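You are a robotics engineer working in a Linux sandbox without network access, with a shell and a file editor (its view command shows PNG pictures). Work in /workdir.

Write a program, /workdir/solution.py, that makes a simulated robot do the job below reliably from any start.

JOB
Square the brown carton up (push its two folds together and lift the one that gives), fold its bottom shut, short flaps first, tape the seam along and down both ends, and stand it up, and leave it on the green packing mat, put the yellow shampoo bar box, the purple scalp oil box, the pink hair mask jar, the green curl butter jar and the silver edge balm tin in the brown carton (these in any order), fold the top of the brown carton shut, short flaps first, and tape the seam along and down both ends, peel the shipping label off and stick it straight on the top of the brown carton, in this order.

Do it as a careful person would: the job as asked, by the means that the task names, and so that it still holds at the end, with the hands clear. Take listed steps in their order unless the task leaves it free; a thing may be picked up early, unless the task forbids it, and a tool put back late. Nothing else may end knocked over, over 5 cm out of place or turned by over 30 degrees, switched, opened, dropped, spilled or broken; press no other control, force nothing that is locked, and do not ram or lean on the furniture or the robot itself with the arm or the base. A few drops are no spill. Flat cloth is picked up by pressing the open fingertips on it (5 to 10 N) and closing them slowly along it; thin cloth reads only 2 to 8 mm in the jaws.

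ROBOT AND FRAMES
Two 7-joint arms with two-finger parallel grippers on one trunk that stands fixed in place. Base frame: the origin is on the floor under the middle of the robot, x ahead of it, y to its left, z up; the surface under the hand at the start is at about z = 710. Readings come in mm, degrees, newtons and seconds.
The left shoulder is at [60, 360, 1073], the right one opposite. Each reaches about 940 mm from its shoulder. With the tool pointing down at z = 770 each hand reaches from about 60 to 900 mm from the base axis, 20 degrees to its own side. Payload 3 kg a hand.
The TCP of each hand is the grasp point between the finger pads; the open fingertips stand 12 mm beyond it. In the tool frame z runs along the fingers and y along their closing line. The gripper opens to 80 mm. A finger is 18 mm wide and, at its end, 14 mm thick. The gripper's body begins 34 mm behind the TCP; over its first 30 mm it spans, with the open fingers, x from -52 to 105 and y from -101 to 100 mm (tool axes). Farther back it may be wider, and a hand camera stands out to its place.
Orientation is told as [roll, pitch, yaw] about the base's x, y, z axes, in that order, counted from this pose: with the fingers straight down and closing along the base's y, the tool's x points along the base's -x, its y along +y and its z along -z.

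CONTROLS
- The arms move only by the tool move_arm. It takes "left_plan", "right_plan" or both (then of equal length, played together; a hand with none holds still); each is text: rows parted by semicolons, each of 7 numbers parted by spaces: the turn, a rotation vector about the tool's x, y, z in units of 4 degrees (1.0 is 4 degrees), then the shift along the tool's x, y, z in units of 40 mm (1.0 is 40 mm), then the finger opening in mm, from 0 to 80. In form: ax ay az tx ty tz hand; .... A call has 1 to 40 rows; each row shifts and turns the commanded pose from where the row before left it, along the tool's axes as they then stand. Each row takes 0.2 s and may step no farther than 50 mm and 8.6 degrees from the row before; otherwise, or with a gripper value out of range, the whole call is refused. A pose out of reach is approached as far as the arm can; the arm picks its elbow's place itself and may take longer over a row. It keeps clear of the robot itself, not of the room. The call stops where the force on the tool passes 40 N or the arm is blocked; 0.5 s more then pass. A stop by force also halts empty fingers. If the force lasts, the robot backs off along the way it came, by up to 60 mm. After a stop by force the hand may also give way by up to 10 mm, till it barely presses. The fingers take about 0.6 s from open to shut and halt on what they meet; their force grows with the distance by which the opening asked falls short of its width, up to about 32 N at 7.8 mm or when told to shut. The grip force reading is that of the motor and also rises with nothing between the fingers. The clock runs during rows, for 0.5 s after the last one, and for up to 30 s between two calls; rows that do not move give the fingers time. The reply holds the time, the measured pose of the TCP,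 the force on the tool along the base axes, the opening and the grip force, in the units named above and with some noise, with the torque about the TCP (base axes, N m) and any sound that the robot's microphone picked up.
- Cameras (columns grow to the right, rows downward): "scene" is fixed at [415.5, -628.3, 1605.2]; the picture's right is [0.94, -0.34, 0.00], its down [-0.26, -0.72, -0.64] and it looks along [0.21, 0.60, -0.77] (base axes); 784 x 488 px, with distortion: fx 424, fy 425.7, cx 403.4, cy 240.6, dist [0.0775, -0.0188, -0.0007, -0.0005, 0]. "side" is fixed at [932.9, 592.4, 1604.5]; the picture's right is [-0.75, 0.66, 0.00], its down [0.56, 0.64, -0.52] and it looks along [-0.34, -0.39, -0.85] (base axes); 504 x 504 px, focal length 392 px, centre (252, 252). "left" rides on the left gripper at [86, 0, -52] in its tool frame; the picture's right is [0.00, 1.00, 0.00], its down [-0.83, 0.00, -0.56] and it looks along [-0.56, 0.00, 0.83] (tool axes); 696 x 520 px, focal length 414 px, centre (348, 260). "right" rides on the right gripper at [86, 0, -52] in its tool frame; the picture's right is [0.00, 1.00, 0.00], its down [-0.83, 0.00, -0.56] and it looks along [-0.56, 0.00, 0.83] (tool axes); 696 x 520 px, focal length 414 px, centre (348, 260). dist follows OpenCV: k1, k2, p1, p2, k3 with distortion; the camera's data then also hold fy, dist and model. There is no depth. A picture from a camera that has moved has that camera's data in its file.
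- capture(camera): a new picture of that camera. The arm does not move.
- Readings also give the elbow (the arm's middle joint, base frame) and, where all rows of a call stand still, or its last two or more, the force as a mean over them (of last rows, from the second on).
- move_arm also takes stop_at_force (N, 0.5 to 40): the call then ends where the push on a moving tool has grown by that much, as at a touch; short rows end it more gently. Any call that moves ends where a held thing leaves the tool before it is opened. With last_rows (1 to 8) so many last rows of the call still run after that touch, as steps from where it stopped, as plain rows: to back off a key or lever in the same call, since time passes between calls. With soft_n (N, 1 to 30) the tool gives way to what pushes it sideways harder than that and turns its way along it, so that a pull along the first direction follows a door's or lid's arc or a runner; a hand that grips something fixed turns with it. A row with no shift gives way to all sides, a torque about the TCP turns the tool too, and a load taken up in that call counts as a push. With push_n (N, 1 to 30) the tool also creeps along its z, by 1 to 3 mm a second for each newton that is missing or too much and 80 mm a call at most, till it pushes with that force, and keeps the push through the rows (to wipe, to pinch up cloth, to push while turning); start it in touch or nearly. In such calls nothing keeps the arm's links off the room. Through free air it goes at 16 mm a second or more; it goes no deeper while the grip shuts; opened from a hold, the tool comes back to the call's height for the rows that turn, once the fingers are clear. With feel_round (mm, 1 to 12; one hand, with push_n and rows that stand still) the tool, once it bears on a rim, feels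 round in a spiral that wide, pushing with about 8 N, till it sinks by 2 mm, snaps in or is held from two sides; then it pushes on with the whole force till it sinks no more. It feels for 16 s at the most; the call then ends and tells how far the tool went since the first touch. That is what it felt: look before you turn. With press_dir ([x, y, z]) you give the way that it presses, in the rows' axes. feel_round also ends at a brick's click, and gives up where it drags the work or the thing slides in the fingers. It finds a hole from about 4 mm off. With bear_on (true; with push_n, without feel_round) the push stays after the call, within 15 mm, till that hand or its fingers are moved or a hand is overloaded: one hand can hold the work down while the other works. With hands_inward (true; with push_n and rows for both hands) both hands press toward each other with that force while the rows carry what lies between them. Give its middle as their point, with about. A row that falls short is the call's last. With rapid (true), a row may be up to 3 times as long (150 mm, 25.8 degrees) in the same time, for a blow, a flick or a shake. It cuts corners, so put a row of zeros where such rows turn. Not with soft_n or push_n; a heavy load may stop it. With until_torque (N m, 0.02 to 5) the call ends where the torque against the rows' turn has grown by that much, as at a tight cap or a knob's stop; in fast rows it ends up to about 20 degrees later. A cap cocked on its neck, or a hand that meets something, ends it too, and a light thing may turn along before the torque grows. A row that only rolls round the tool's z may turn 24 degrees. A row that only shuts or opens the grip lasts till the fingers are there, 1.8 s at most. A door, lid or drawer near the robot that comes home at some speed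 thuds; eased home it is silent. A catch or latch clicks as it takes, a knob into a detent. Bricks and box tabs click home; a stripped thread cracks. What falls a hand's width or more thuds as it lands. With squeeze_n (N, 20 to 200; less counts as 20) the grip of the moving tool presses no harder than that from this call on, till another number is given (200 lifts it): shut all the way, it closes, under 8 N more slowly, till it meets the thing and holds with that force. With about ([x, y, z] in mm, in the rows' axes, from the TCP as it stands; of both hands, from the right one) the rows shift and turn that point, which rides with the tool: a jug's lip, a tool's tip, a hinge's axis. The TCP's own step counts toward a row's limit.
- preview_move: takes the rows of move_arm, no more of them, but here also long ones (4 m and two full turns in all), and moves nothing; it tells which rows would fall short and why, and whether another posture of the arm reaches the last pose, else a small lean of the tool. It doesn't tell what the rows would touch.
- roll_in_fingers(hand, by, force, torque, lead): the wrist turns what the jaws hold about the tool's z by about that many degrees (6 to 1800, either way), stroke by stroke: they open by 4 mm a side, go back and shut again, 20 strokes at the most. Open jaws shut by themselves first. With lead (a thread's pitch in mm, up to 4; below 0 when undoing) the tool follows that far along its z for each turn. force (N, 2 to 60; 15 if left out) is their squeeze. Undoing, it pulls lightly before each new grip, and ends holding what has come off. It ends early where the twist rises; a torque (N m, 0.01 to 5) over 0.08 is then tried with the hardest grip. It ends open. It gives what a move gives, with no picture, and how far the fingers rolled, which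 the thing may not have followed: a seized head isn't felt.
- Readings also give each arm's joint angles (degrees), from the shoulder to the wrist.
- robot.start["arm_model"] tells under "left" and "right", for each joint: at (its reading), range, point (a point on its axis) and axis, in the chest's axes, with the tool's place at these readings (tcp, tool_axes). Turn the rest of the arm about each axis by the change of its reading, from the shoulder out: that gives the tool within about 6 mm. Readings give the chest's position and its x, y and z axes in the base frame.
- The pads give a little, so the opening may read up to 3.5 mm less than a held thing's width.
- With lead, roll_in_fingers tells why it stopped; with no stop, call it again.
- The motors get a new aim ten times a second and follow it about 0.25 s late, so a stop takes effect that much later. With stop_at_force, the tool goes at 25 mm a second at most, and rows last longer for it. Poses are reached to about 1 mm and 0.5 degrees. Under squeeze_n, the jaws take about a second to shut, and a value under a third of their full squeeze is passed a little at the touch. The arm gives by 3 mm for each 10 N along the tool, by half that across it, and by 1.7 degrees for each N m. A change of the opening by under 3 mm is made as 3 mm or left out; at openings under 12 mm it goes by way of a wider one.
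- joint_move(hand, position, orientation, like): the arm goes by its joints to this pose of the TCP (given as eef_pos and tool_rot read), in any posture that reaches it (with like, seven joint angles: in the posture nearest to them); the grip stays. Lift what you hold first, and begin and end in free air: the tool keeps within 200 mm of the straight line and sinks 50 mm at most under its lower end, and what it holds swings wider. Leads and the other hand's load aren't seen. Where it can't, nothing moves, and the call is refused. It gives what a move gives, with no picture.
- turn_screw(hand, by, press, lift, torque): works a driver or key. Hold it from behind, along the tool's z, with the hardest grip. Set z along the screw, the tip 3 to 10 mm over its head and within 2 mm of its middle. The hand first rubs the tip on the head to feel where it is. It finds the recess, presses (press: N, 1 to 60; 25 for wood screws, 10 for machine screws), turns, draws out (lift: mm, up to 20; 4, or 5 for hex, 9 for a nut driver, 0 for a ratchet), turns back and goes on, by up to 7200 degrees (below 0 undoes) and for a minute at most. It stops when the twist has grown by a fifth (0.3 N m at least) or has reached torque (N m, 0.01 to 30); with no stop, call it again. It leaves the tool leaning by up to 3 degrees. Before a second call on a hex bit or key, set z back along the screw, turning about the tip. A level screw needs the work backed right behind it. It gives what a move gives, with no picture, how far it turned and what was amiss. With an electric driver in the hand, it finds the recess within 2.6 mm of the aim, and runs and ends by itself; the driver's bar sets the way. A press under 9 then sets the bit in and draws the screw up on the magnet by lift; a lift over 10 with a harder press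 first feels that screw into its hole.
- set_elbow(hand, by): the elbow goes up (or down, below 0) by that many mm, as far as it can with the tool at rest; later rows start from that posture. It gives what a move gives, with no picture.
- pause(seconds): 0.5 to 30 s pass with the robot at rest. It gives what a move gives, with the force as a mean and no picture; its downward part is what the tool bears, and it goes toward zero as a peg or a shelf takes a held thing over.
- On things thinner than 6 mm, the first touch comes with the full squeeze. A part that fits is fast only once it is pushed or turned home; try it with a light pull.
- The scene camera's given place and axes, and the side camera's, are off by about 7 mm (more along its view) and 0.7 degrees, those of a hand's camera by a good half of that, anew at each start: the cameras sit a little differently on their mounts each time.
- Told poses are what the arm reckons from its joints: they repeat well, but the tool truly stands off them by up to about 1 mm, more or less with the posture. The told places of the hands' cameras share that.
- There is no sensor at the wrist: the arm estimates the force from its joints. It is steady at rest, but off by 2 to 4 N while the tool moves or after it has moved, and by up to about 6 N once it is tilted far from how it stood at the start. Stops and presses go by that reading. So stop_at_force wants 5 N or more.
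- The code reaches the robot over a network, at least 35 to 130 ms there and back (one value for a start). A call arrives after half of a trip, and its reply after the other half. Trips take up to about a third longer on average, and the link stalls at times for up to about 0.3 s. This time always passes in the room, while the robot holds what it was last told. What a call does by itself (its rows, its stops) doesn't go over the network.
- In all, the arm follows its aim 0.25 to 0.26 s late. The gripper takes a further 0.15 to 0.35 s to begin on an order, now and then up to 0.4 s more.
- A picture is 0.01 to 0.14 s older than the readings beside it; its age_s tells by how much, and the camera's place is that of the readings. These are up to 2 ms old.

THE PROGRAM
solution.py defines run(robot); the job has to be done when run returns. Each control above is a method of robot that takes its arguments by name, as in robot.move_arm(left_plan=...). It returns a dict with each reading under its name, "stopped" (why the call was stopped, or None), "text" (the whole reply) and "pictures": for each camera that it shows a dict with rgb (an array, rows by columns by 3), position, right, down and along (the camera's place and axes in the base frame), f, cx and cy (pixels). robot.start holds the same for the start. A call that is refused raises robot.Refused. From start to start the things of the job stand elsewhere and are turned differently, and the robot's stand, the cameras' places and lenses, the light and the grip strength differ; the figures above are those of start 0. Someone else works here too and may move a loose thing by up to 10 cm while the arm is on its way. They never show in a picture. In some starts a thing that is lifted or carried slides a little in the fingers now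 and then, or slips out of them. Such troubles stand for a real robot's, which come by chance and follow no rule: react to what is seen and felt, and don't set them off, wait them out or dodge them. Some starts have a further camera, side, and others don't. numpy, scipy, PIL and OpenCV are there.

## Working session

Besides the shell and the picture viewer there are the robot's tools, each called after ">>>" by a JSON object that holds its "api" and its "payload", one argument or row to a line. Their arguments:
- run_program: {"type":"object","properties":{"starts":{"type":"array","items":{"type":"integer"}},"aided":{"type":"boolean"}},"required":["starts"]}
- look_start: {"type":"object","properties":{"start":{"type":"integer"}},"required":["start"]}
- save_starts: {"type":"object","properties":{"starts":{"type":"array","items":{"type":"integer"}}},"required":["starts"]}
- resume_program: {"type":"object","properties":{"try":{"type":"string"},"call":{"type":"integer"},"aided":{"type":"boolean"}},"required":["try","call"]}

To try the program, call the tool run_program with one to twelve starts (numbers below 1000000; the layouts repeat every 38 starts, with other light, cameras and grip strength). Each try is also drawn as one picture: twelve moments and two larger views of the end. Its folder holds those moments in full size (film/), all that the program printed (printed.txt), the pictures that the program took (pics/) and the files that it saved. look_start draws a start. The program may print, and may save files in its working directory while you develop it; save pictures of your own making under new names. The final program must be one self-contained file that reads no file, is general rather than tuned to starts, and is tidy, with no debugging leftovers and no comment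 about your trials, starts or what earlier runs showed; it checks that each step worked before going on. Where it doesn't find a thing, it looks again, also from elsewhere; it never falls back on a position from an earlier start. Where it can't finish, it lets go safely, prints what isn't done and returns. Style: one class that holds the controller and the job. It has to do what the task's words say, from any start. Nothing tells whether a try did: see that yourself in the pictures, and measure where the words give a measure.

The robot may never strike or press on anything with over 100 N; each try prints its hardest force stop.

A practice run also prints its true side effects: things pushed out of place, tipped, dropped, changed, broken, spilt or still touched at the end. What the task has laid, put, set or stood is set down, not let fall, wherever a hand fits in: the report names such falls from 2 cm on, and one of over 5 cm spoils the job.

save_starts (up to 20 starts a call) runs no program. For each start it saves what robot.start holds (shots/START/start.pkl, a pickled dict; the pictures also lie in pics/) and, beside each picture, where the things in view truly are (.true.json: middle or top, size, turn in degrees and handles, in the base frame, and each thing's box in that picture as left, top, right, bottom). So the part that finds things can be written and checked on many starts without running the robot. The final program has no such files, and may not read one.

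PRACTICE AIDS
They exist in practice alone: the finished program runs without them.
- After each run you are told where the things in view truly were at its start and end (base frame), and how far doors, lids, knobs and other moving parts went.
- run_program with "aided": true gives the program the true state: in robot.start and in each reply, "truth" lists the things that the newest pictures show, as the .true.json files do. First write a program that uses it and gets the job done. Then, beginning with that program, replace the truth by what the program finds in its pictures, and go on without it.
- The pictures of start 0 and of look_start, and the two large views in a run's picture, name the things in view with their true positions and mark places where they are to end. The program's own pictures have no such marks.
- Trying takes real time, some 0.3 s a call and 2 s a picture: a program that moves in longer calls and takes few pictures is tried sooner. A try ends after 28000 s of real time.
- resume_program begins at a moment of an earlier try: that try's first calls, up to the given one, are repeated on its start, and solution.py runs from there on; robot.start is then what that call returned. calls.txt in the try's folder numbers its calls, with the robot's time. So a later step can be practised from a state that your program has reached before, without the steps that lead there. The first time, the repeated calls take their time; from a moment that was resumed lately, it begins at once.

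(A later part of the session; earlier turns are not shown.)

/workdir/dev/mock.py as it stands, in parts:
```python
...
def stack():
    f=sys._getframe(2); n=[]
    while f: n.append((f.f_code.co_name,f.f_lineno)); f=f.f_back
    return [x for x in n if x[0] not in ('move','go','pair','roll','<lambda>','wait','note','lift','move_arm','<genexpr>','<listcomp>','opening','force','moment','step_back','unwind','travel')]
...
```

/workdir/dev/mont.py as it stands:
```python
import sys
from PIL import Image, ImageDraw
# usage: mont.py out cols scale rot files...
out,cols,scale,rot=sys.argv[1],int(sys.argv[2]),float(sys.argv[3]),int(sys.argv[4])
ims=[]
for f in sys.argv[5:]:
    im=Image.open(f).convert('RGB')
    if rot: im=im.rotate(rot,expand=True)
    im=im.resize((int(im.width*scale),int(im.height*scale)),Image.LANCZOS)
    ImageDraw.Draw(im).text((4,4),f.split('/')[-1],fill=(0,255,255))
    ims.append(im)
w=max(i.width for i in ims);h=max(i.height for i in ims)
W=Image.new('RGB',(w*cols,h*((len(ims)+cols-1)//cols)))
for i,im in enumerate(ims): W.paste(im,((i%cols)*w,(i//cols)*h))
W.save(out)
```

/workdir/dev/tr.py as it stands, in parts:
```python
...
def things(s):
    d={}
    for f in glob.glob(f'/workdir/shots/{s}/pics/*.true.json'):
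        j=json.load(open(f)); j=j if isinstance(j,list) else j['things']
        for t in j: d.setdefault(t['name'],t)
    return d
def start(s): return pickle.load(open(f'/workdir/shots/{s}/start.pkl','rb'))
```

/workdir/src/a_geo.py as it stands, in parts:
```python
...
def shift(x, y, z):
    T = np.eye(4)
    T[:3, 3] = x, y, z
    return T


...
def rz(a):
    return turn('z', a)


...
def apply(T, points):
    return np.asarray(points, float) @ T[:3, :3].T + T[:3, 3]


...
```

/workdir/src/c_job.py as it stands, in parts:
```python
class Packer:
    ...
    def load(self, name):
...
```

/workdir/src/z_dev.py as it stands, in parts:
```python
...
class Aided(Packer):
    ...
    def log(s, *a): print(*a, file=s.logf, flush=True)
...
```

View /workdir/v/m.png

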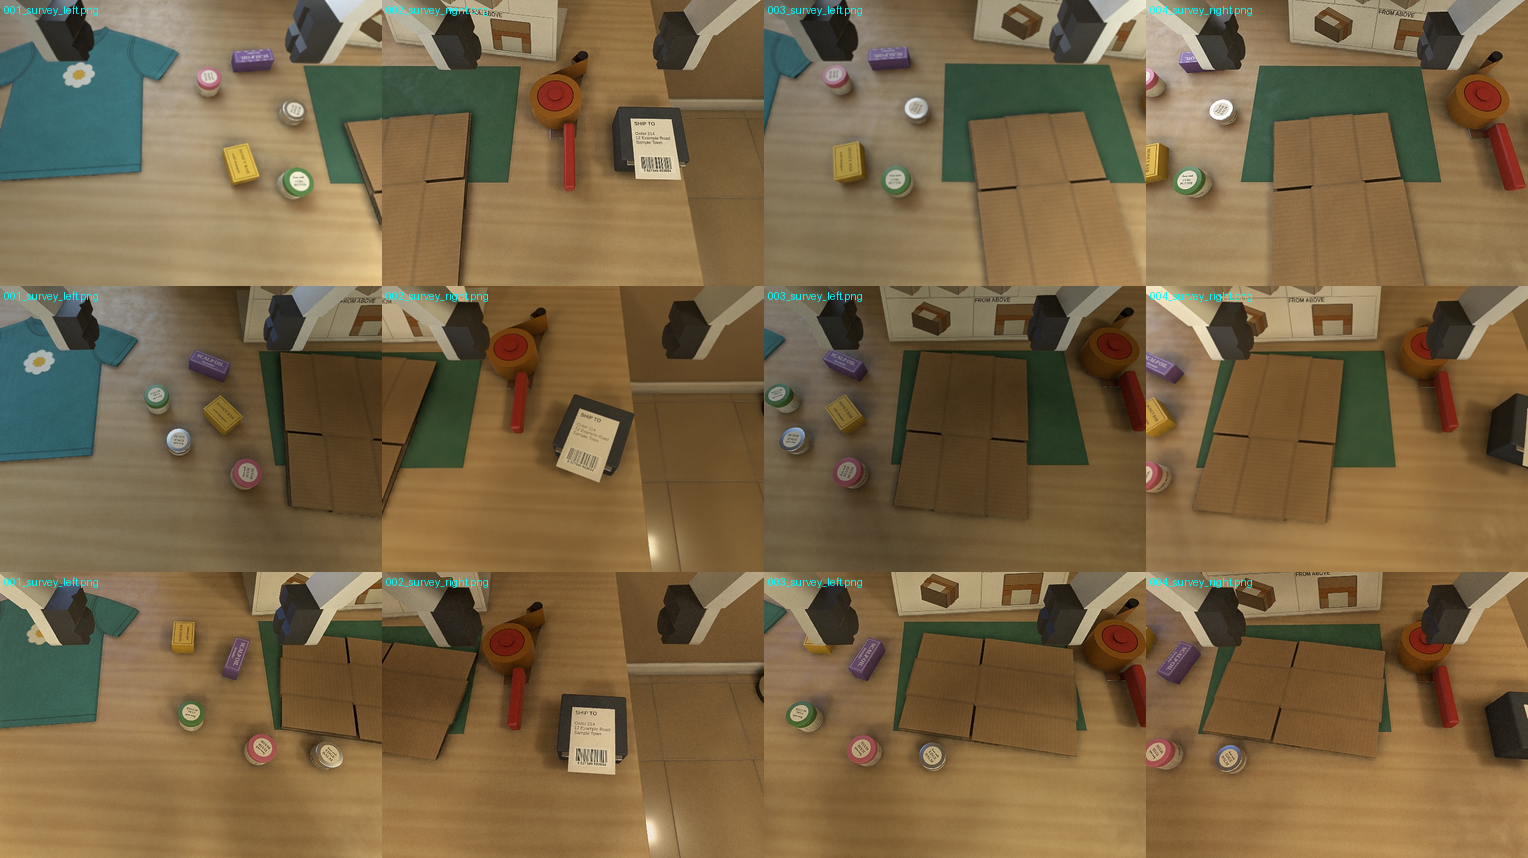

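>>> {"api": "save_starts", "payload": {
  "starts": [38,39,40,41,42,43,44,45,46,47,48,49,50,51,52,53,54,55,56,57]
}}

```text
shots/38: start.pkl, pics/000_scene.true.json, pics/000_right.true.json, pics/000_left.true.json, pics/000_side.true.json
shots/39: start.pkl, pics/000_scene.true.json, pics/000_right.true.json, pics/000_left.true.json, pics/000_side.true.json
shots/40: start.pkl, pics/000_scene.true.json, pics/000_right.true.json, pics/000_left.true.json, pics/000_side.true.json
shots/41: start.pkl, pics/000_scene.true.json, pics/000_right.true.json, pics/000_left.true.json, pics/000_side.true.json
shots/42: start.pkl, pics/000_scene.true.json, pics/000_right.true.json, pics/000_left.true.json, pics/000_side.true.json
shots/43: start.pkl, pics/000_scene.true.json, pics/000_right.true.json, pics/000_left.true.json, pics/000_side.true.json
shots/44: start.pkl, pics/000_scene.true.json, pics/000_right.true.json, pics/000_left.true.json, pics/000_side.true.json
shots/45: start.pkl, pics/000_scene.true.json, pics/000_right.true.json, pics/000_left.true.json, pics/000_side.true.json
shots/46: start.pkl, pics/000_scene.true.json, pics/000_right.true.json, pics/000_left.true.json, pics/000_side.true.json
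shots/47: start.pkl, pics/000_scene.true.json, pics/000_right.true.json, pics/000_left.true.json, pics/000_side.true.json
shots/48: start.pkl, pics/000_scene.true.json, pics/000_right.true.json, pics/000_left.true.json, pics/000_side.true.json
shots/49: start.pkl, pics/000_scene.true.json, pics/000_right.true.json, pics/000_left.true.json, pics/000_side.true.json
shots/50: start.pkl, pics/000_scene.true.json, pics/000_right.true.json, pics/000_left.true.json, pics/000_side.true.json
shots/51: start.pkl, pics/000_scene.true.json, pics/000_right.true.json, pics/000_left.true.json, pics/000_side.true.json
shots/52: start.pkl, pics/000_scene.true.json, pics/000_right.true.json, pics/000_left.true.json, pics/000_side.true.json
shots/53: start.pkl, pics/000_scene.true.json, pics/000_right.true.json, pics/000_left.true.json, pics/000_side.true.json
shots/54: start.pkl, pics/000_scene.true.json, pics/000_right.true.json, pics/000_left.true.json, pics/000_side.true.json
shots/55: start.pkl, pics/000_scene.true.json, pics/000_right.true.json, pics/000_left.true.json, pics/000_side.true.json
shots/56: start.pkl, pics/000_scene.true.json, pics/000_right.true.json, pics/000_left.true.json, pics/000_side.true.json
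shots/57: start.pkl, pics/000_scene.true.json, pics/000_right.true.json, pics/000_left.true.json, pics/000_side.true.json
```

```bash
cd /workdir && python - <<'E'
import sys; sys.path.insert(0,'dev'); import tr, numpy as np
for s in list(range(36,58)):
    st=tr.start(s); p=st['pictures']; t=tr.things(s); u=tr.things(s%38)
    same=all(np.allclose(t[n].get('centre',t[n].get('top')),u[n].get('centre',u[n].get('top')),atol=1.1) for n in t if n in u)
    if s<42 or not same or 'dist' in p['left'] or 'dist' in p['right'] or 'side' not in p: print(s,same,[(c,round(p[c]['f']),p[c]['rgb'].shape[:2],'dist' in p[c]) for c in p])
print(sum('side' in tr.start(s)['pictures'] for s in range(58)))
E
python - <<'E'
import cv2,numpy as np
ims=[cv2.resize(cv2.rotate(cv2.imread(f'/workdir/shots/{s}/pics/000_{c}.png'),cv2.ROTATE_180),(174,130),interpolation=cv2.INTER_AREA) for s in range(18,58) for c in ('left','right')]
cv2.imwrite('/workdir/v/m.png',np.vstack([np.hstack(ims[i:i+10]) for i in range(0,80,10)]))
E
```

```text
36 True [('scene', 405, (488, 784), True), ('right', 414, (520, 696), False), ('left', 414, (520, 696), False), ('side', 409, (504, 504), False)]
37 True [('scene', 434, (488, 784), True), ('right', 414, (520, 696), False), ('left', 414, (520, 696), False), ('side', 692, (504, 504), False)]
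38 True [('scene', 646, (488, 784), True), ('right', 414, (520, 696), False), ('left', 414, (520, 696), False), ('side', 469, (504, 504), False)]
39 True [('scene', 515, (488, 784), True), ('right', 414, (520, 696), False), ('left', 414, (520, 696), False), ('side', 413, (504, 504), False)]
40 True [('scene', 547, (488, 784), True), ('right', 414, (520, 696), False), ('left', 414, (520, 696), False), ('side', 554, (504, 504), False)]
41 True [('scene', 489, (488, 784), True), ('right', 414, (520, 696), False), ('left', 414, (520, 696), False), ('side', 692, (504, 504), False)]
58
```

View /workdir/v/m.png

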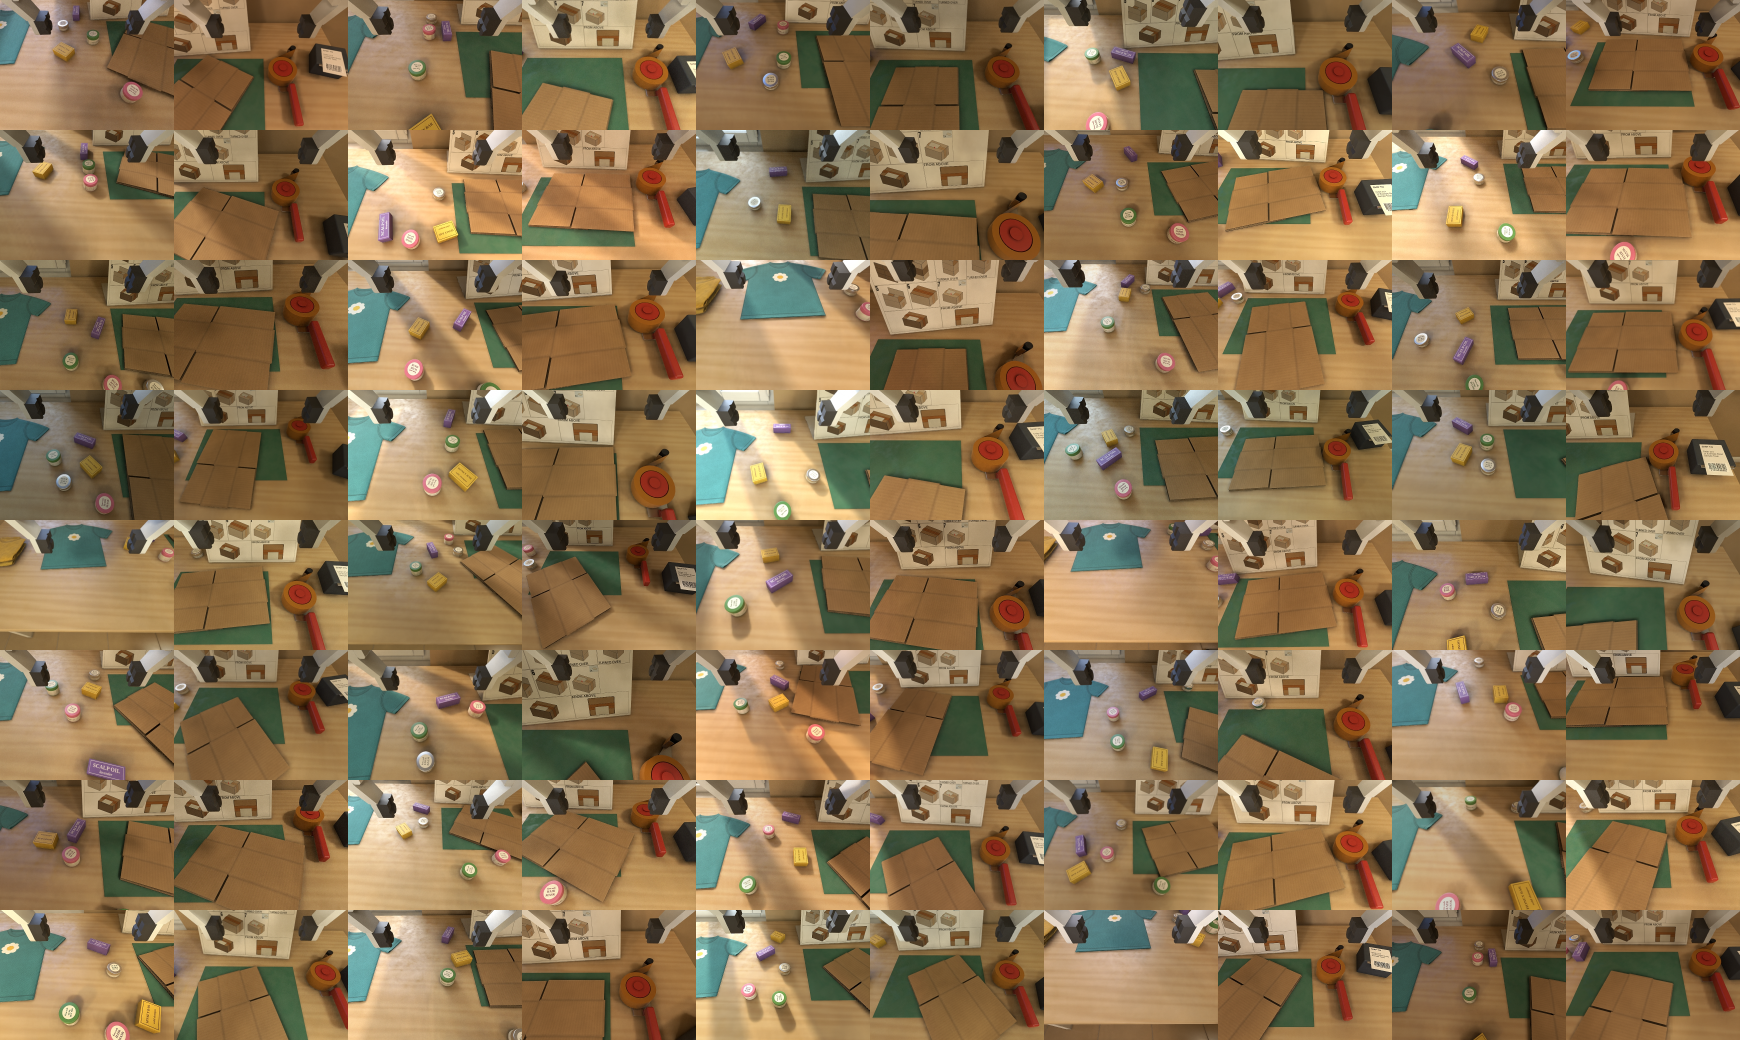

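>>> {"api": "save_starts", "payload": {
  "starts": [58,59,60,61,62,63,64,65,66,67,68,69,70,71,72,73,74,75,76,77]
}}

```text
shots/58: start.pkl, pics/000_scene.true.json, pics/000_right.true.json, pics/000_left.true.json, pics/000_side.true.json
shots/59: start.pkl, pics/000_scene.true.json, pics/000_right.true.json, pics/000_left.true.json, pics/000_side.true.json
shots/60: start.pkl, pics/000_scene.true.json, pics/000_right.true.json, pics/000_left.true.json, pics/000_side.true.json
shots/61: start.pkl, pics/000_scene.true.json, pics/000_right.true.json, pics/000_left.true.json, pics/000_side.true.json
shots/62: start.pkl, pics/000_scene.true.json, pics/000_right.true.json, pics/000_left.true.json, pics/000_side.true.json
shots/63: start.pkl, pics/000_scene.true.json, pics/000_right.true.json, pics/000_left.true.json, pics/000_side.true.json
shots/64: start.pkl, pics/000_scene.true.json, pics/000_right.true.json, pics/000_left.true.json, pics/000_side.true.json
shots/65: start.pkl, pics/000_scene.true.json, pics/000_right.true.json, pics/000_left.true.json, pics/000_side.true.json
shots/66: start.pkl, pics/000_scene.true.json, pics/000_right.true.json, pics/000_left.true.json, pics/000_side.true.json
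shots/67: start.pkl, pics/000_scene.true.json, pics/000_right.true.json, pics/000_left.true.json, pics/000_side.true.json
shots/68: start.pkl, pics/000_scene.true.json, pics/000_right.true.json, pics/000_left.true.json, pics/000_side.true.json
shots/69: start.pkl, pics/000_scene.true.json, pics/000_right.true.json, pics/000_left.true.json, pics/000_side.true.json
shots/70: start.pkl, pics/000_scene.true.json, pics/000_right.true.json, pics/000_left.true.json, pics/000_side.true.json
shots/71: start.pkl, pics/000_scene.true.json, pics/000_right.true.json, pics/000_left.true.json, pics/000_side.true.json
shots/72: start.pkl, pics/000_scene.true.json, pics/000_right.true.json, pics/000_left.true.json, pics/000_side.true.json
shots/73: start.pkl, pics/000_scene.true.json, pics/000_right.true.json, pics/000_left.true.json, pics/000_side.true.json
shots/74: start.pkl, pics/000_scene.true.json, pics/000_right.true.json, pics/000_left.true.json, pics/000_side.true.json
shots/75: start.pkl, pics/000_scene.true.json, pics/000_right.true.json, pics/000_left.true.json, pics/000_side.true.json
shots/76: start.pkl, pics/000_scene.true.json, pics/000_right.true.json, pics/000_left.true.json, pics/000_side.true.json
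shots/77: start.pkl, pics/000_scene.true.json, pics/000_right.true.json, pics/000_left.true.json, pics/000_side.true.json
```

```bash
cd /workdir && cat > dev/ds.py <<'E'
"""datasets"""
import sys, glob, pickle, json, os; sys.path.insert(0,'/workdir/dev')
import cv2, numpy as np, tr
def shots(starts, cams=('left','right')):
    for s in starts:
        st=tr.start(s); T=tr.things(s)
        for c in cams:
            j=json.load(open(f'/workdir/shots/{s}/pics/000_{c}.true.json')); j=j if isinstance(j,list) else j['things']
            yield s,c,st['pictures'][c],T,{t['name'] for t in j}
def item(f):
    d=pickle.load(open(f,'rb')); p=dict(d['pic']); p['rgb']=cv2.imread(f[:-4]+'.png')[:,:,::-1]; d['pic']=p
    d['T']={t['name']:t for t in d['truth'] or []}; d['file']=f; d['hand']=f[:-4].split('_')[-1]; d['tag']=os.path.basename(f).split('_')[1]
    return d
def run(r): return [item(f) for f in sorted(glob.glob(f'/workdir/runs/{r}/[0-9]*.pkl')) if f.endswith(('left.pkl','right.pkl'))]
def proj(p,P):
    d=np.asarray(P,float)-p['position']; z=d@p['along']
    return np.stack([p['cx']+p['f']*(d@p['right'])/z,p['cy']+p['f']*(d@p['down'])/z],-1)
E
cat > dev/t4.py <<'E'
exec(open('/workdir/src/a_geo.py').read())
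import sys; sys.path.insert(0,'/workdir/dev'); import ds, collections
S=collections.defaultdict(list)
def ring(c,r,z,n=24): a=np.linspace(0,6.28,n,endpoint=False); return np.c_[c[0]+r*np.cos(a),c[1]+r*np.sin(a),np.full(n,z)]
def rect(t,fx,fy,z): return apply(shift(*t['centre'][:2],z)@rz(t['yaw']),[(x*fx,y*fy,0) for x in np.linspace(-1,1,5) for y in np.linspace(-1,1,5)])
for s,c,p,T,seen in ds.shots(range(78)):
    im=cv2.GaussianBlur(p['rgb'].astype(np.float32),(0,0),1.0); L=np.log(im+4)
    def smp(P):
        uv=np.round(ds.proj(p,P)).astype(int); k=(uv[:,0]>=0)&(uv[:,0]<696)&(uv[:,1]>=0)&(uv[:,1]<385)
        return L[uv[k,1],uv[k,0]] if k.mean()>0.7 else None
    def add(n,P,c,rr=65,q=None):
        v=smp(P); t=smp(ring(c,rr,710))
        if v is None or t is None: return
        if q is not None: o=np.argsort(q(v)); v=v[o[len(o)//2:]]
        v=np.median(v,0); t=np.median(t,0); S[n].append([v[0]-v[1],v[2]-v[1],v[1],v[0]-v[1]-t[0]+t[1],v[2]-v[1]-t[2]+t[1],v[1]-t[1]])
    for n,t in T.items():
        if n not in seen: continue
        cc=t.get('centre',t.get('top'))
        if 'pink' in n: add('pink',ring(cc,22,750),cc,q=lambda v:v[:,0]-v[:,1]); add('pinklabel',ring(cc,12,752),cc,q=lambda v:v[:,1])
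        if 'green curl' in n: add('green',ring(cc,22,750),cc,q=lambda v:v[:,1]-v[:,0])
        if 'tin' in n: add('tinrim',ring(cc,22,737),cc); add('tinlabel',ring(cc,12,738),cc,q=lambda v:v[:,1]); add('table',ring(cc,60,710),cc,80)
        if 'yellow sh' in n: add('yellow',rect(t,28,20,740),cc,q=lambda v:v[:,1]-v[:,2])
        if 'purple' in n: add('purple',rect(t,38,12,744),cc,q=lambda v:v[:,2]-v[:,1])
        if 'gun' in n:
            G=shift(*cc)@rz(t['yaw']); h=apply(G,[-90,-17,0])
            add('red',apply(G,[(x,-17,15) for x in range(-140,-40,10)]),h,55); add('roll',ring(apply(G,[35,9,0]),46,765),h,55)
        if n=='shipping label': add('label',rect(t,30,45,785),cc,130,q=lambda v:v[:,1])
        if n=='green packing mat':
            P=np.array([(cc[0]+x,cc[1]+y,712) for x in range(-130,131,20) for y in range(-190,191,20)]); uv=np.round(ds.proj(p,P)).astype(int); k=(uv[:,0]>=0)&(uv[:,0]<696)&(uv[:,1]>=0)&(uv[:,1]<385)
            v=L[uv[k,1],uv[k,0]]; g=v[:,0]-v[:,1]<-0.05
            if g.sum()>15 and (~g).sum()>15:
                m=np.median(v[g],0); b=np.median(v[~g],0); S['mat'].append([m[0]-m[1],m[2]-m[1],m[1],m[0]-m[1]-b[0]+b[1],m[2]-m[1]-b[2]+b[1],m[1]-b[1]]); S['card'].append([b[0]-b[1],b[2]-b[1],b[1],0,0,0])
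for n,v in S.items():
    v=np.array(v); print('%-9s %3d'%(n,len(v)),' | '.join('%s %5.2f %5.2f %5.2f'%(k,*np.percentile(v[:,i],[2,50,98])) for i,k in enumerate(['a','b','L','da','db','dL'])))
E
python dev/t4.py
```

```text
mat       132 a -0.38 -0.29 -0.22 | b -0.45 -0.38 -0.29 | L  4.11  4.40  4.68 | da -0.64 -0.61 -0.58 | db  0.10  0.14  0.22 | dL -0.31 -0.17  0.01
card      132 a  0.24  0.32  0.39 | b -0.59 -0.53 -0.44 | L  4.29  4.58  4.86 | da  0.00  0.00  0.00 | db  0.00  0.00  0.00 | dL  0.00  0.00  0.00
yellow     57 a  0.04  0.22  0.31 | b -1.04 -0.76 -0.43 | L  4.62  5.08  5.51 | da -0.11  0.02  0.06 | db -0.62 -0.45 -0.23 | dL  0.07  0.17  0.35
purple     41 a  0.09  0.27  0.37 | b  0.22  0.29  0.40 | L  4.17  4.53  5.04 | da -0.04  0.04  0.13 | db  0.30  0.59  0.72 | dL -0.42 -0.23 -0.02
pink       45 a  0.36  0.61  0.72 | b -0.10  0.06  0.17 | L  4.29  4.66  4.95 | da  0.14  0.39  0.45 | db  0.13  0.42  0.49 | dL -0.40 -0.24  0.03
pinklabel  45 a -0.00  0.10  0.18 | b -0.28 -0.15 -0.01 | L  4.99  5.32  5.55 | da -0.27 -0.13 -0.09 | db  0.07  0.20  0.31 | dL  0.29  0.41  0.67
red        27 a  0.97  1.13  1.22 | b -0.44 -0.38 -0.26 | L  3.64  3.92  4.21 | da  0.61  0.78  0.87 | db  0.04  0.10  0.22 | dL -0.84 -0.73 -0.36
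roll       27 a  0.49  0.55  0.61 | b -1.36 -1.22 -1.11 | L  4.14  4.42  4.65 | da  0.03  0.19  0.33 | db -0.87 -0.73 -0.67 | dL -0.45 -0.26  0.06
green      49 a -0.37 -0.27 -0.17 | b -0.68 -0.53 -0.12 | L  4.42  4.83  5.11 | da -0.58 -0.49 -0.27 | db -0.39 -0.18  0.10 | dL -0.42 -0.10  0.00
tinrim     44 a -0.08  0.11  0.23 | b -0.34 -0.13  0.07 | L  4.51  4.96  5.47 | da -0.25 -0.12 -0.01 | db  0.05  0.22  0.39 | dL -0.13  0.08  0.63
tinlabel   45 a -0.02  0.08  0.15 | b -0.27 -0.14  0.00 | L  4.98  5.28  5.54 | da -0.25 -0.15 -0.10 | db  0.11  0.21  0.38 | dL  0.28  0.40  0.66
table      43 a  0.07  0.22  0.29 | b -0.47 -0.36 -0.14 | L  4.53  4.86  5.26 | da -0.06 -0.00  0.04 | db -0.04  0.01  0.10 | dL -0.08 -0.01  0.20
label       5 a  0.08  0.12  0.18 | b -0.27 -0.23 -0.19 | L  4.99  5.21  5.35 | da -0.38 -0.17 -0.11 | db  0.24  0.26  0.31 | dL  0.17  0.54  0.84
```

```bash
cd /workdir && r=runs/067_start6; ls $r | grep "png" | grep -v "inside\|survey\|jar\|box\|tin" | tr '\n' ' ' | cut -c1-1300; python dev/mont.py v/m.png 5 0.5 180 $r/0{12,14,16,18,20,22}_*.png $r/0{25,27,29,49,51,53,55,57,61}_*.png 2>&1 | tail -1
```

```text
005_flat_left.png 006_flat_right.png 007_flat_left.png 008_flat_right.png 009_flat_left.png 010_flat_right.png 011_flat_left.png 012_flat_right.png 013_lying_left.png 014_lying_right.png 015_tube_left.png 016_tube_right.png 017_tube_left.png 018_tube_right.png 019_tube_left.png 020_tube_right.png 021_bottom-roof_left.png 022_bottom-roof_right.png 023_gun_right.png 024_bottom-shut_left.png 025_bottom-shut_right.png 026_open_left.png 027_open_right.png 028_open_left.png 029_open_right.png 030_wide_left.png 031_wide_right.png 034_wide_left.png 035_wide_right.png 038_wide_left.png 039_wide_right.png 042_wide_left.png 043_wide_right.png 046_wide_left.png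 047_wide_right.png 050_wide_left.png 051_wide_right.png 052_open_left.png 053_open_right.png 054_open_left.png 055_open_right.png 056_open_left.png 057_open_right.png 058_top-roof_left.png 059_top-roof_right.png 060_gun_right.png 061_top-shut_left.png 062_top-shut_right.png 063_label_right.png 064_failed_scene.png 065_failed_side.png film.png 
```

View /workdir/v/m.png

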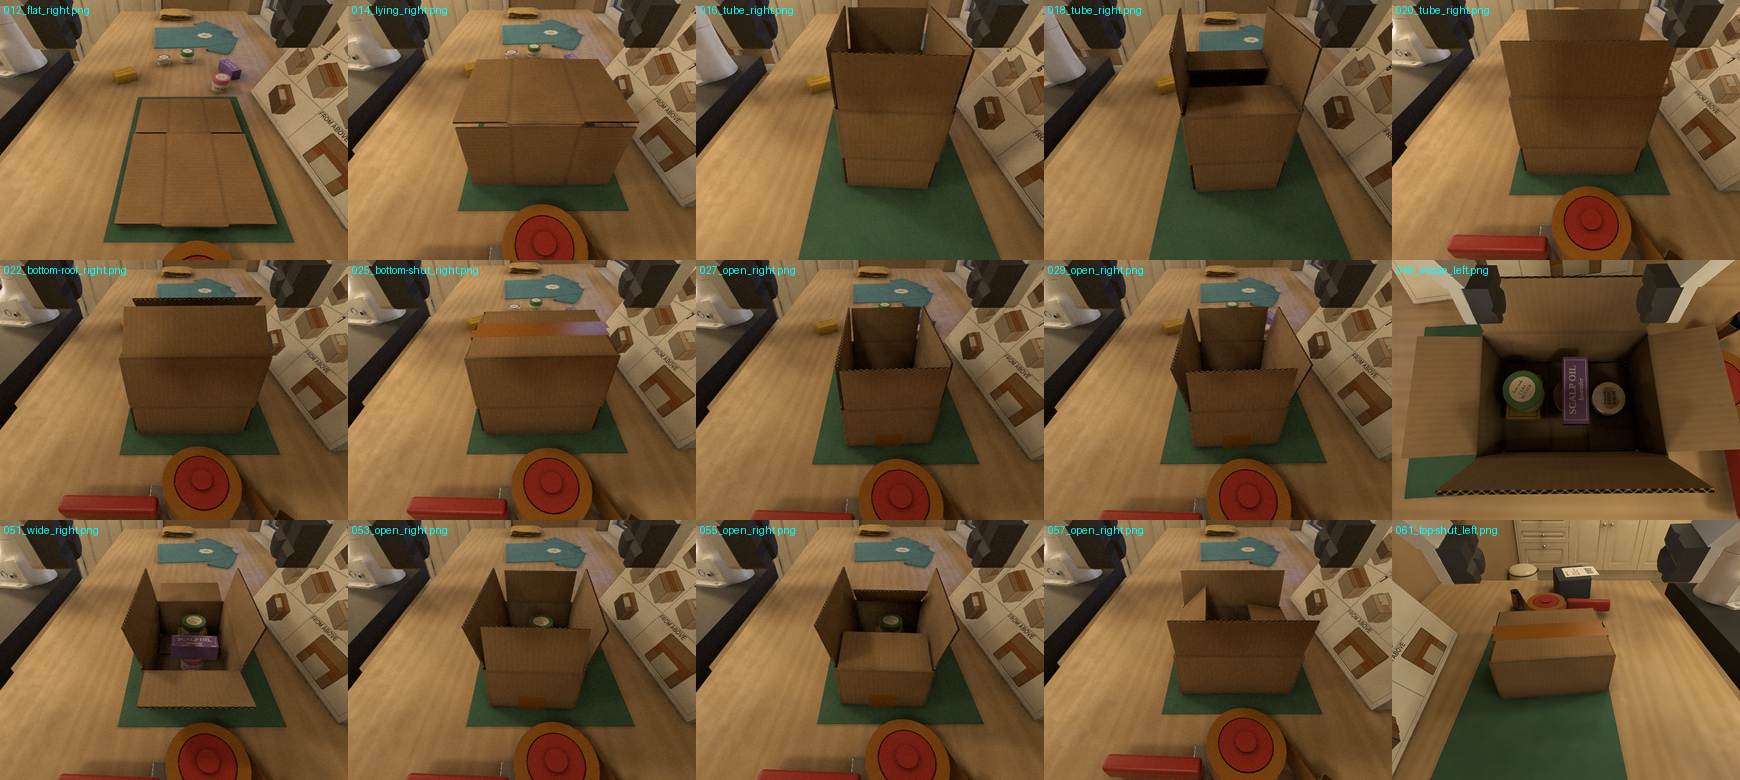

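```bash
cd /workdir && cat > dev/t5.py <<'E'
import sys; sys.path.insert(0,'/workdir/dev'); import ds, cv2, numpy as np
rows=[]
for name,z,N in (('silver edge balm tin',738,48),('green curl butter jar',752,16),('pink hair mask jar',752,16),('yellow shampoo bar box',740,16)):
    out=[]
    for s,c,p,T,seen in ds.shots(range(77,-1,-1)):
        if name not in seen: continue
        cc=T[name]['centre']; g=np.arange(-50,50)
        P=np.stack(np.broadcast_arrays(cc[0]-g[:,None],cc[1]-g[None],z),-1); uv=ds.proj(p,P).astype(np.float32)
        if uv[50,50,1]>380 or not 30<uv[50,50,0]<666 or uv[50,50,1]<20: continue
        out.append(cv2.remap(p['rgb'][:,:,::-1].copy(),uv[...,0],uv[...,1],cv2.INTER_LINEAR))
    out=(out+[out[0]*0]*N)[:N]; rows+=[np.hstack(out[i:i+16]) for i in range(0,N,16)]
cv2.imwrite('/workdir/v/m.png',np.vstack(rows))
E
python dev/t5.py
```

```text
(no output)
```

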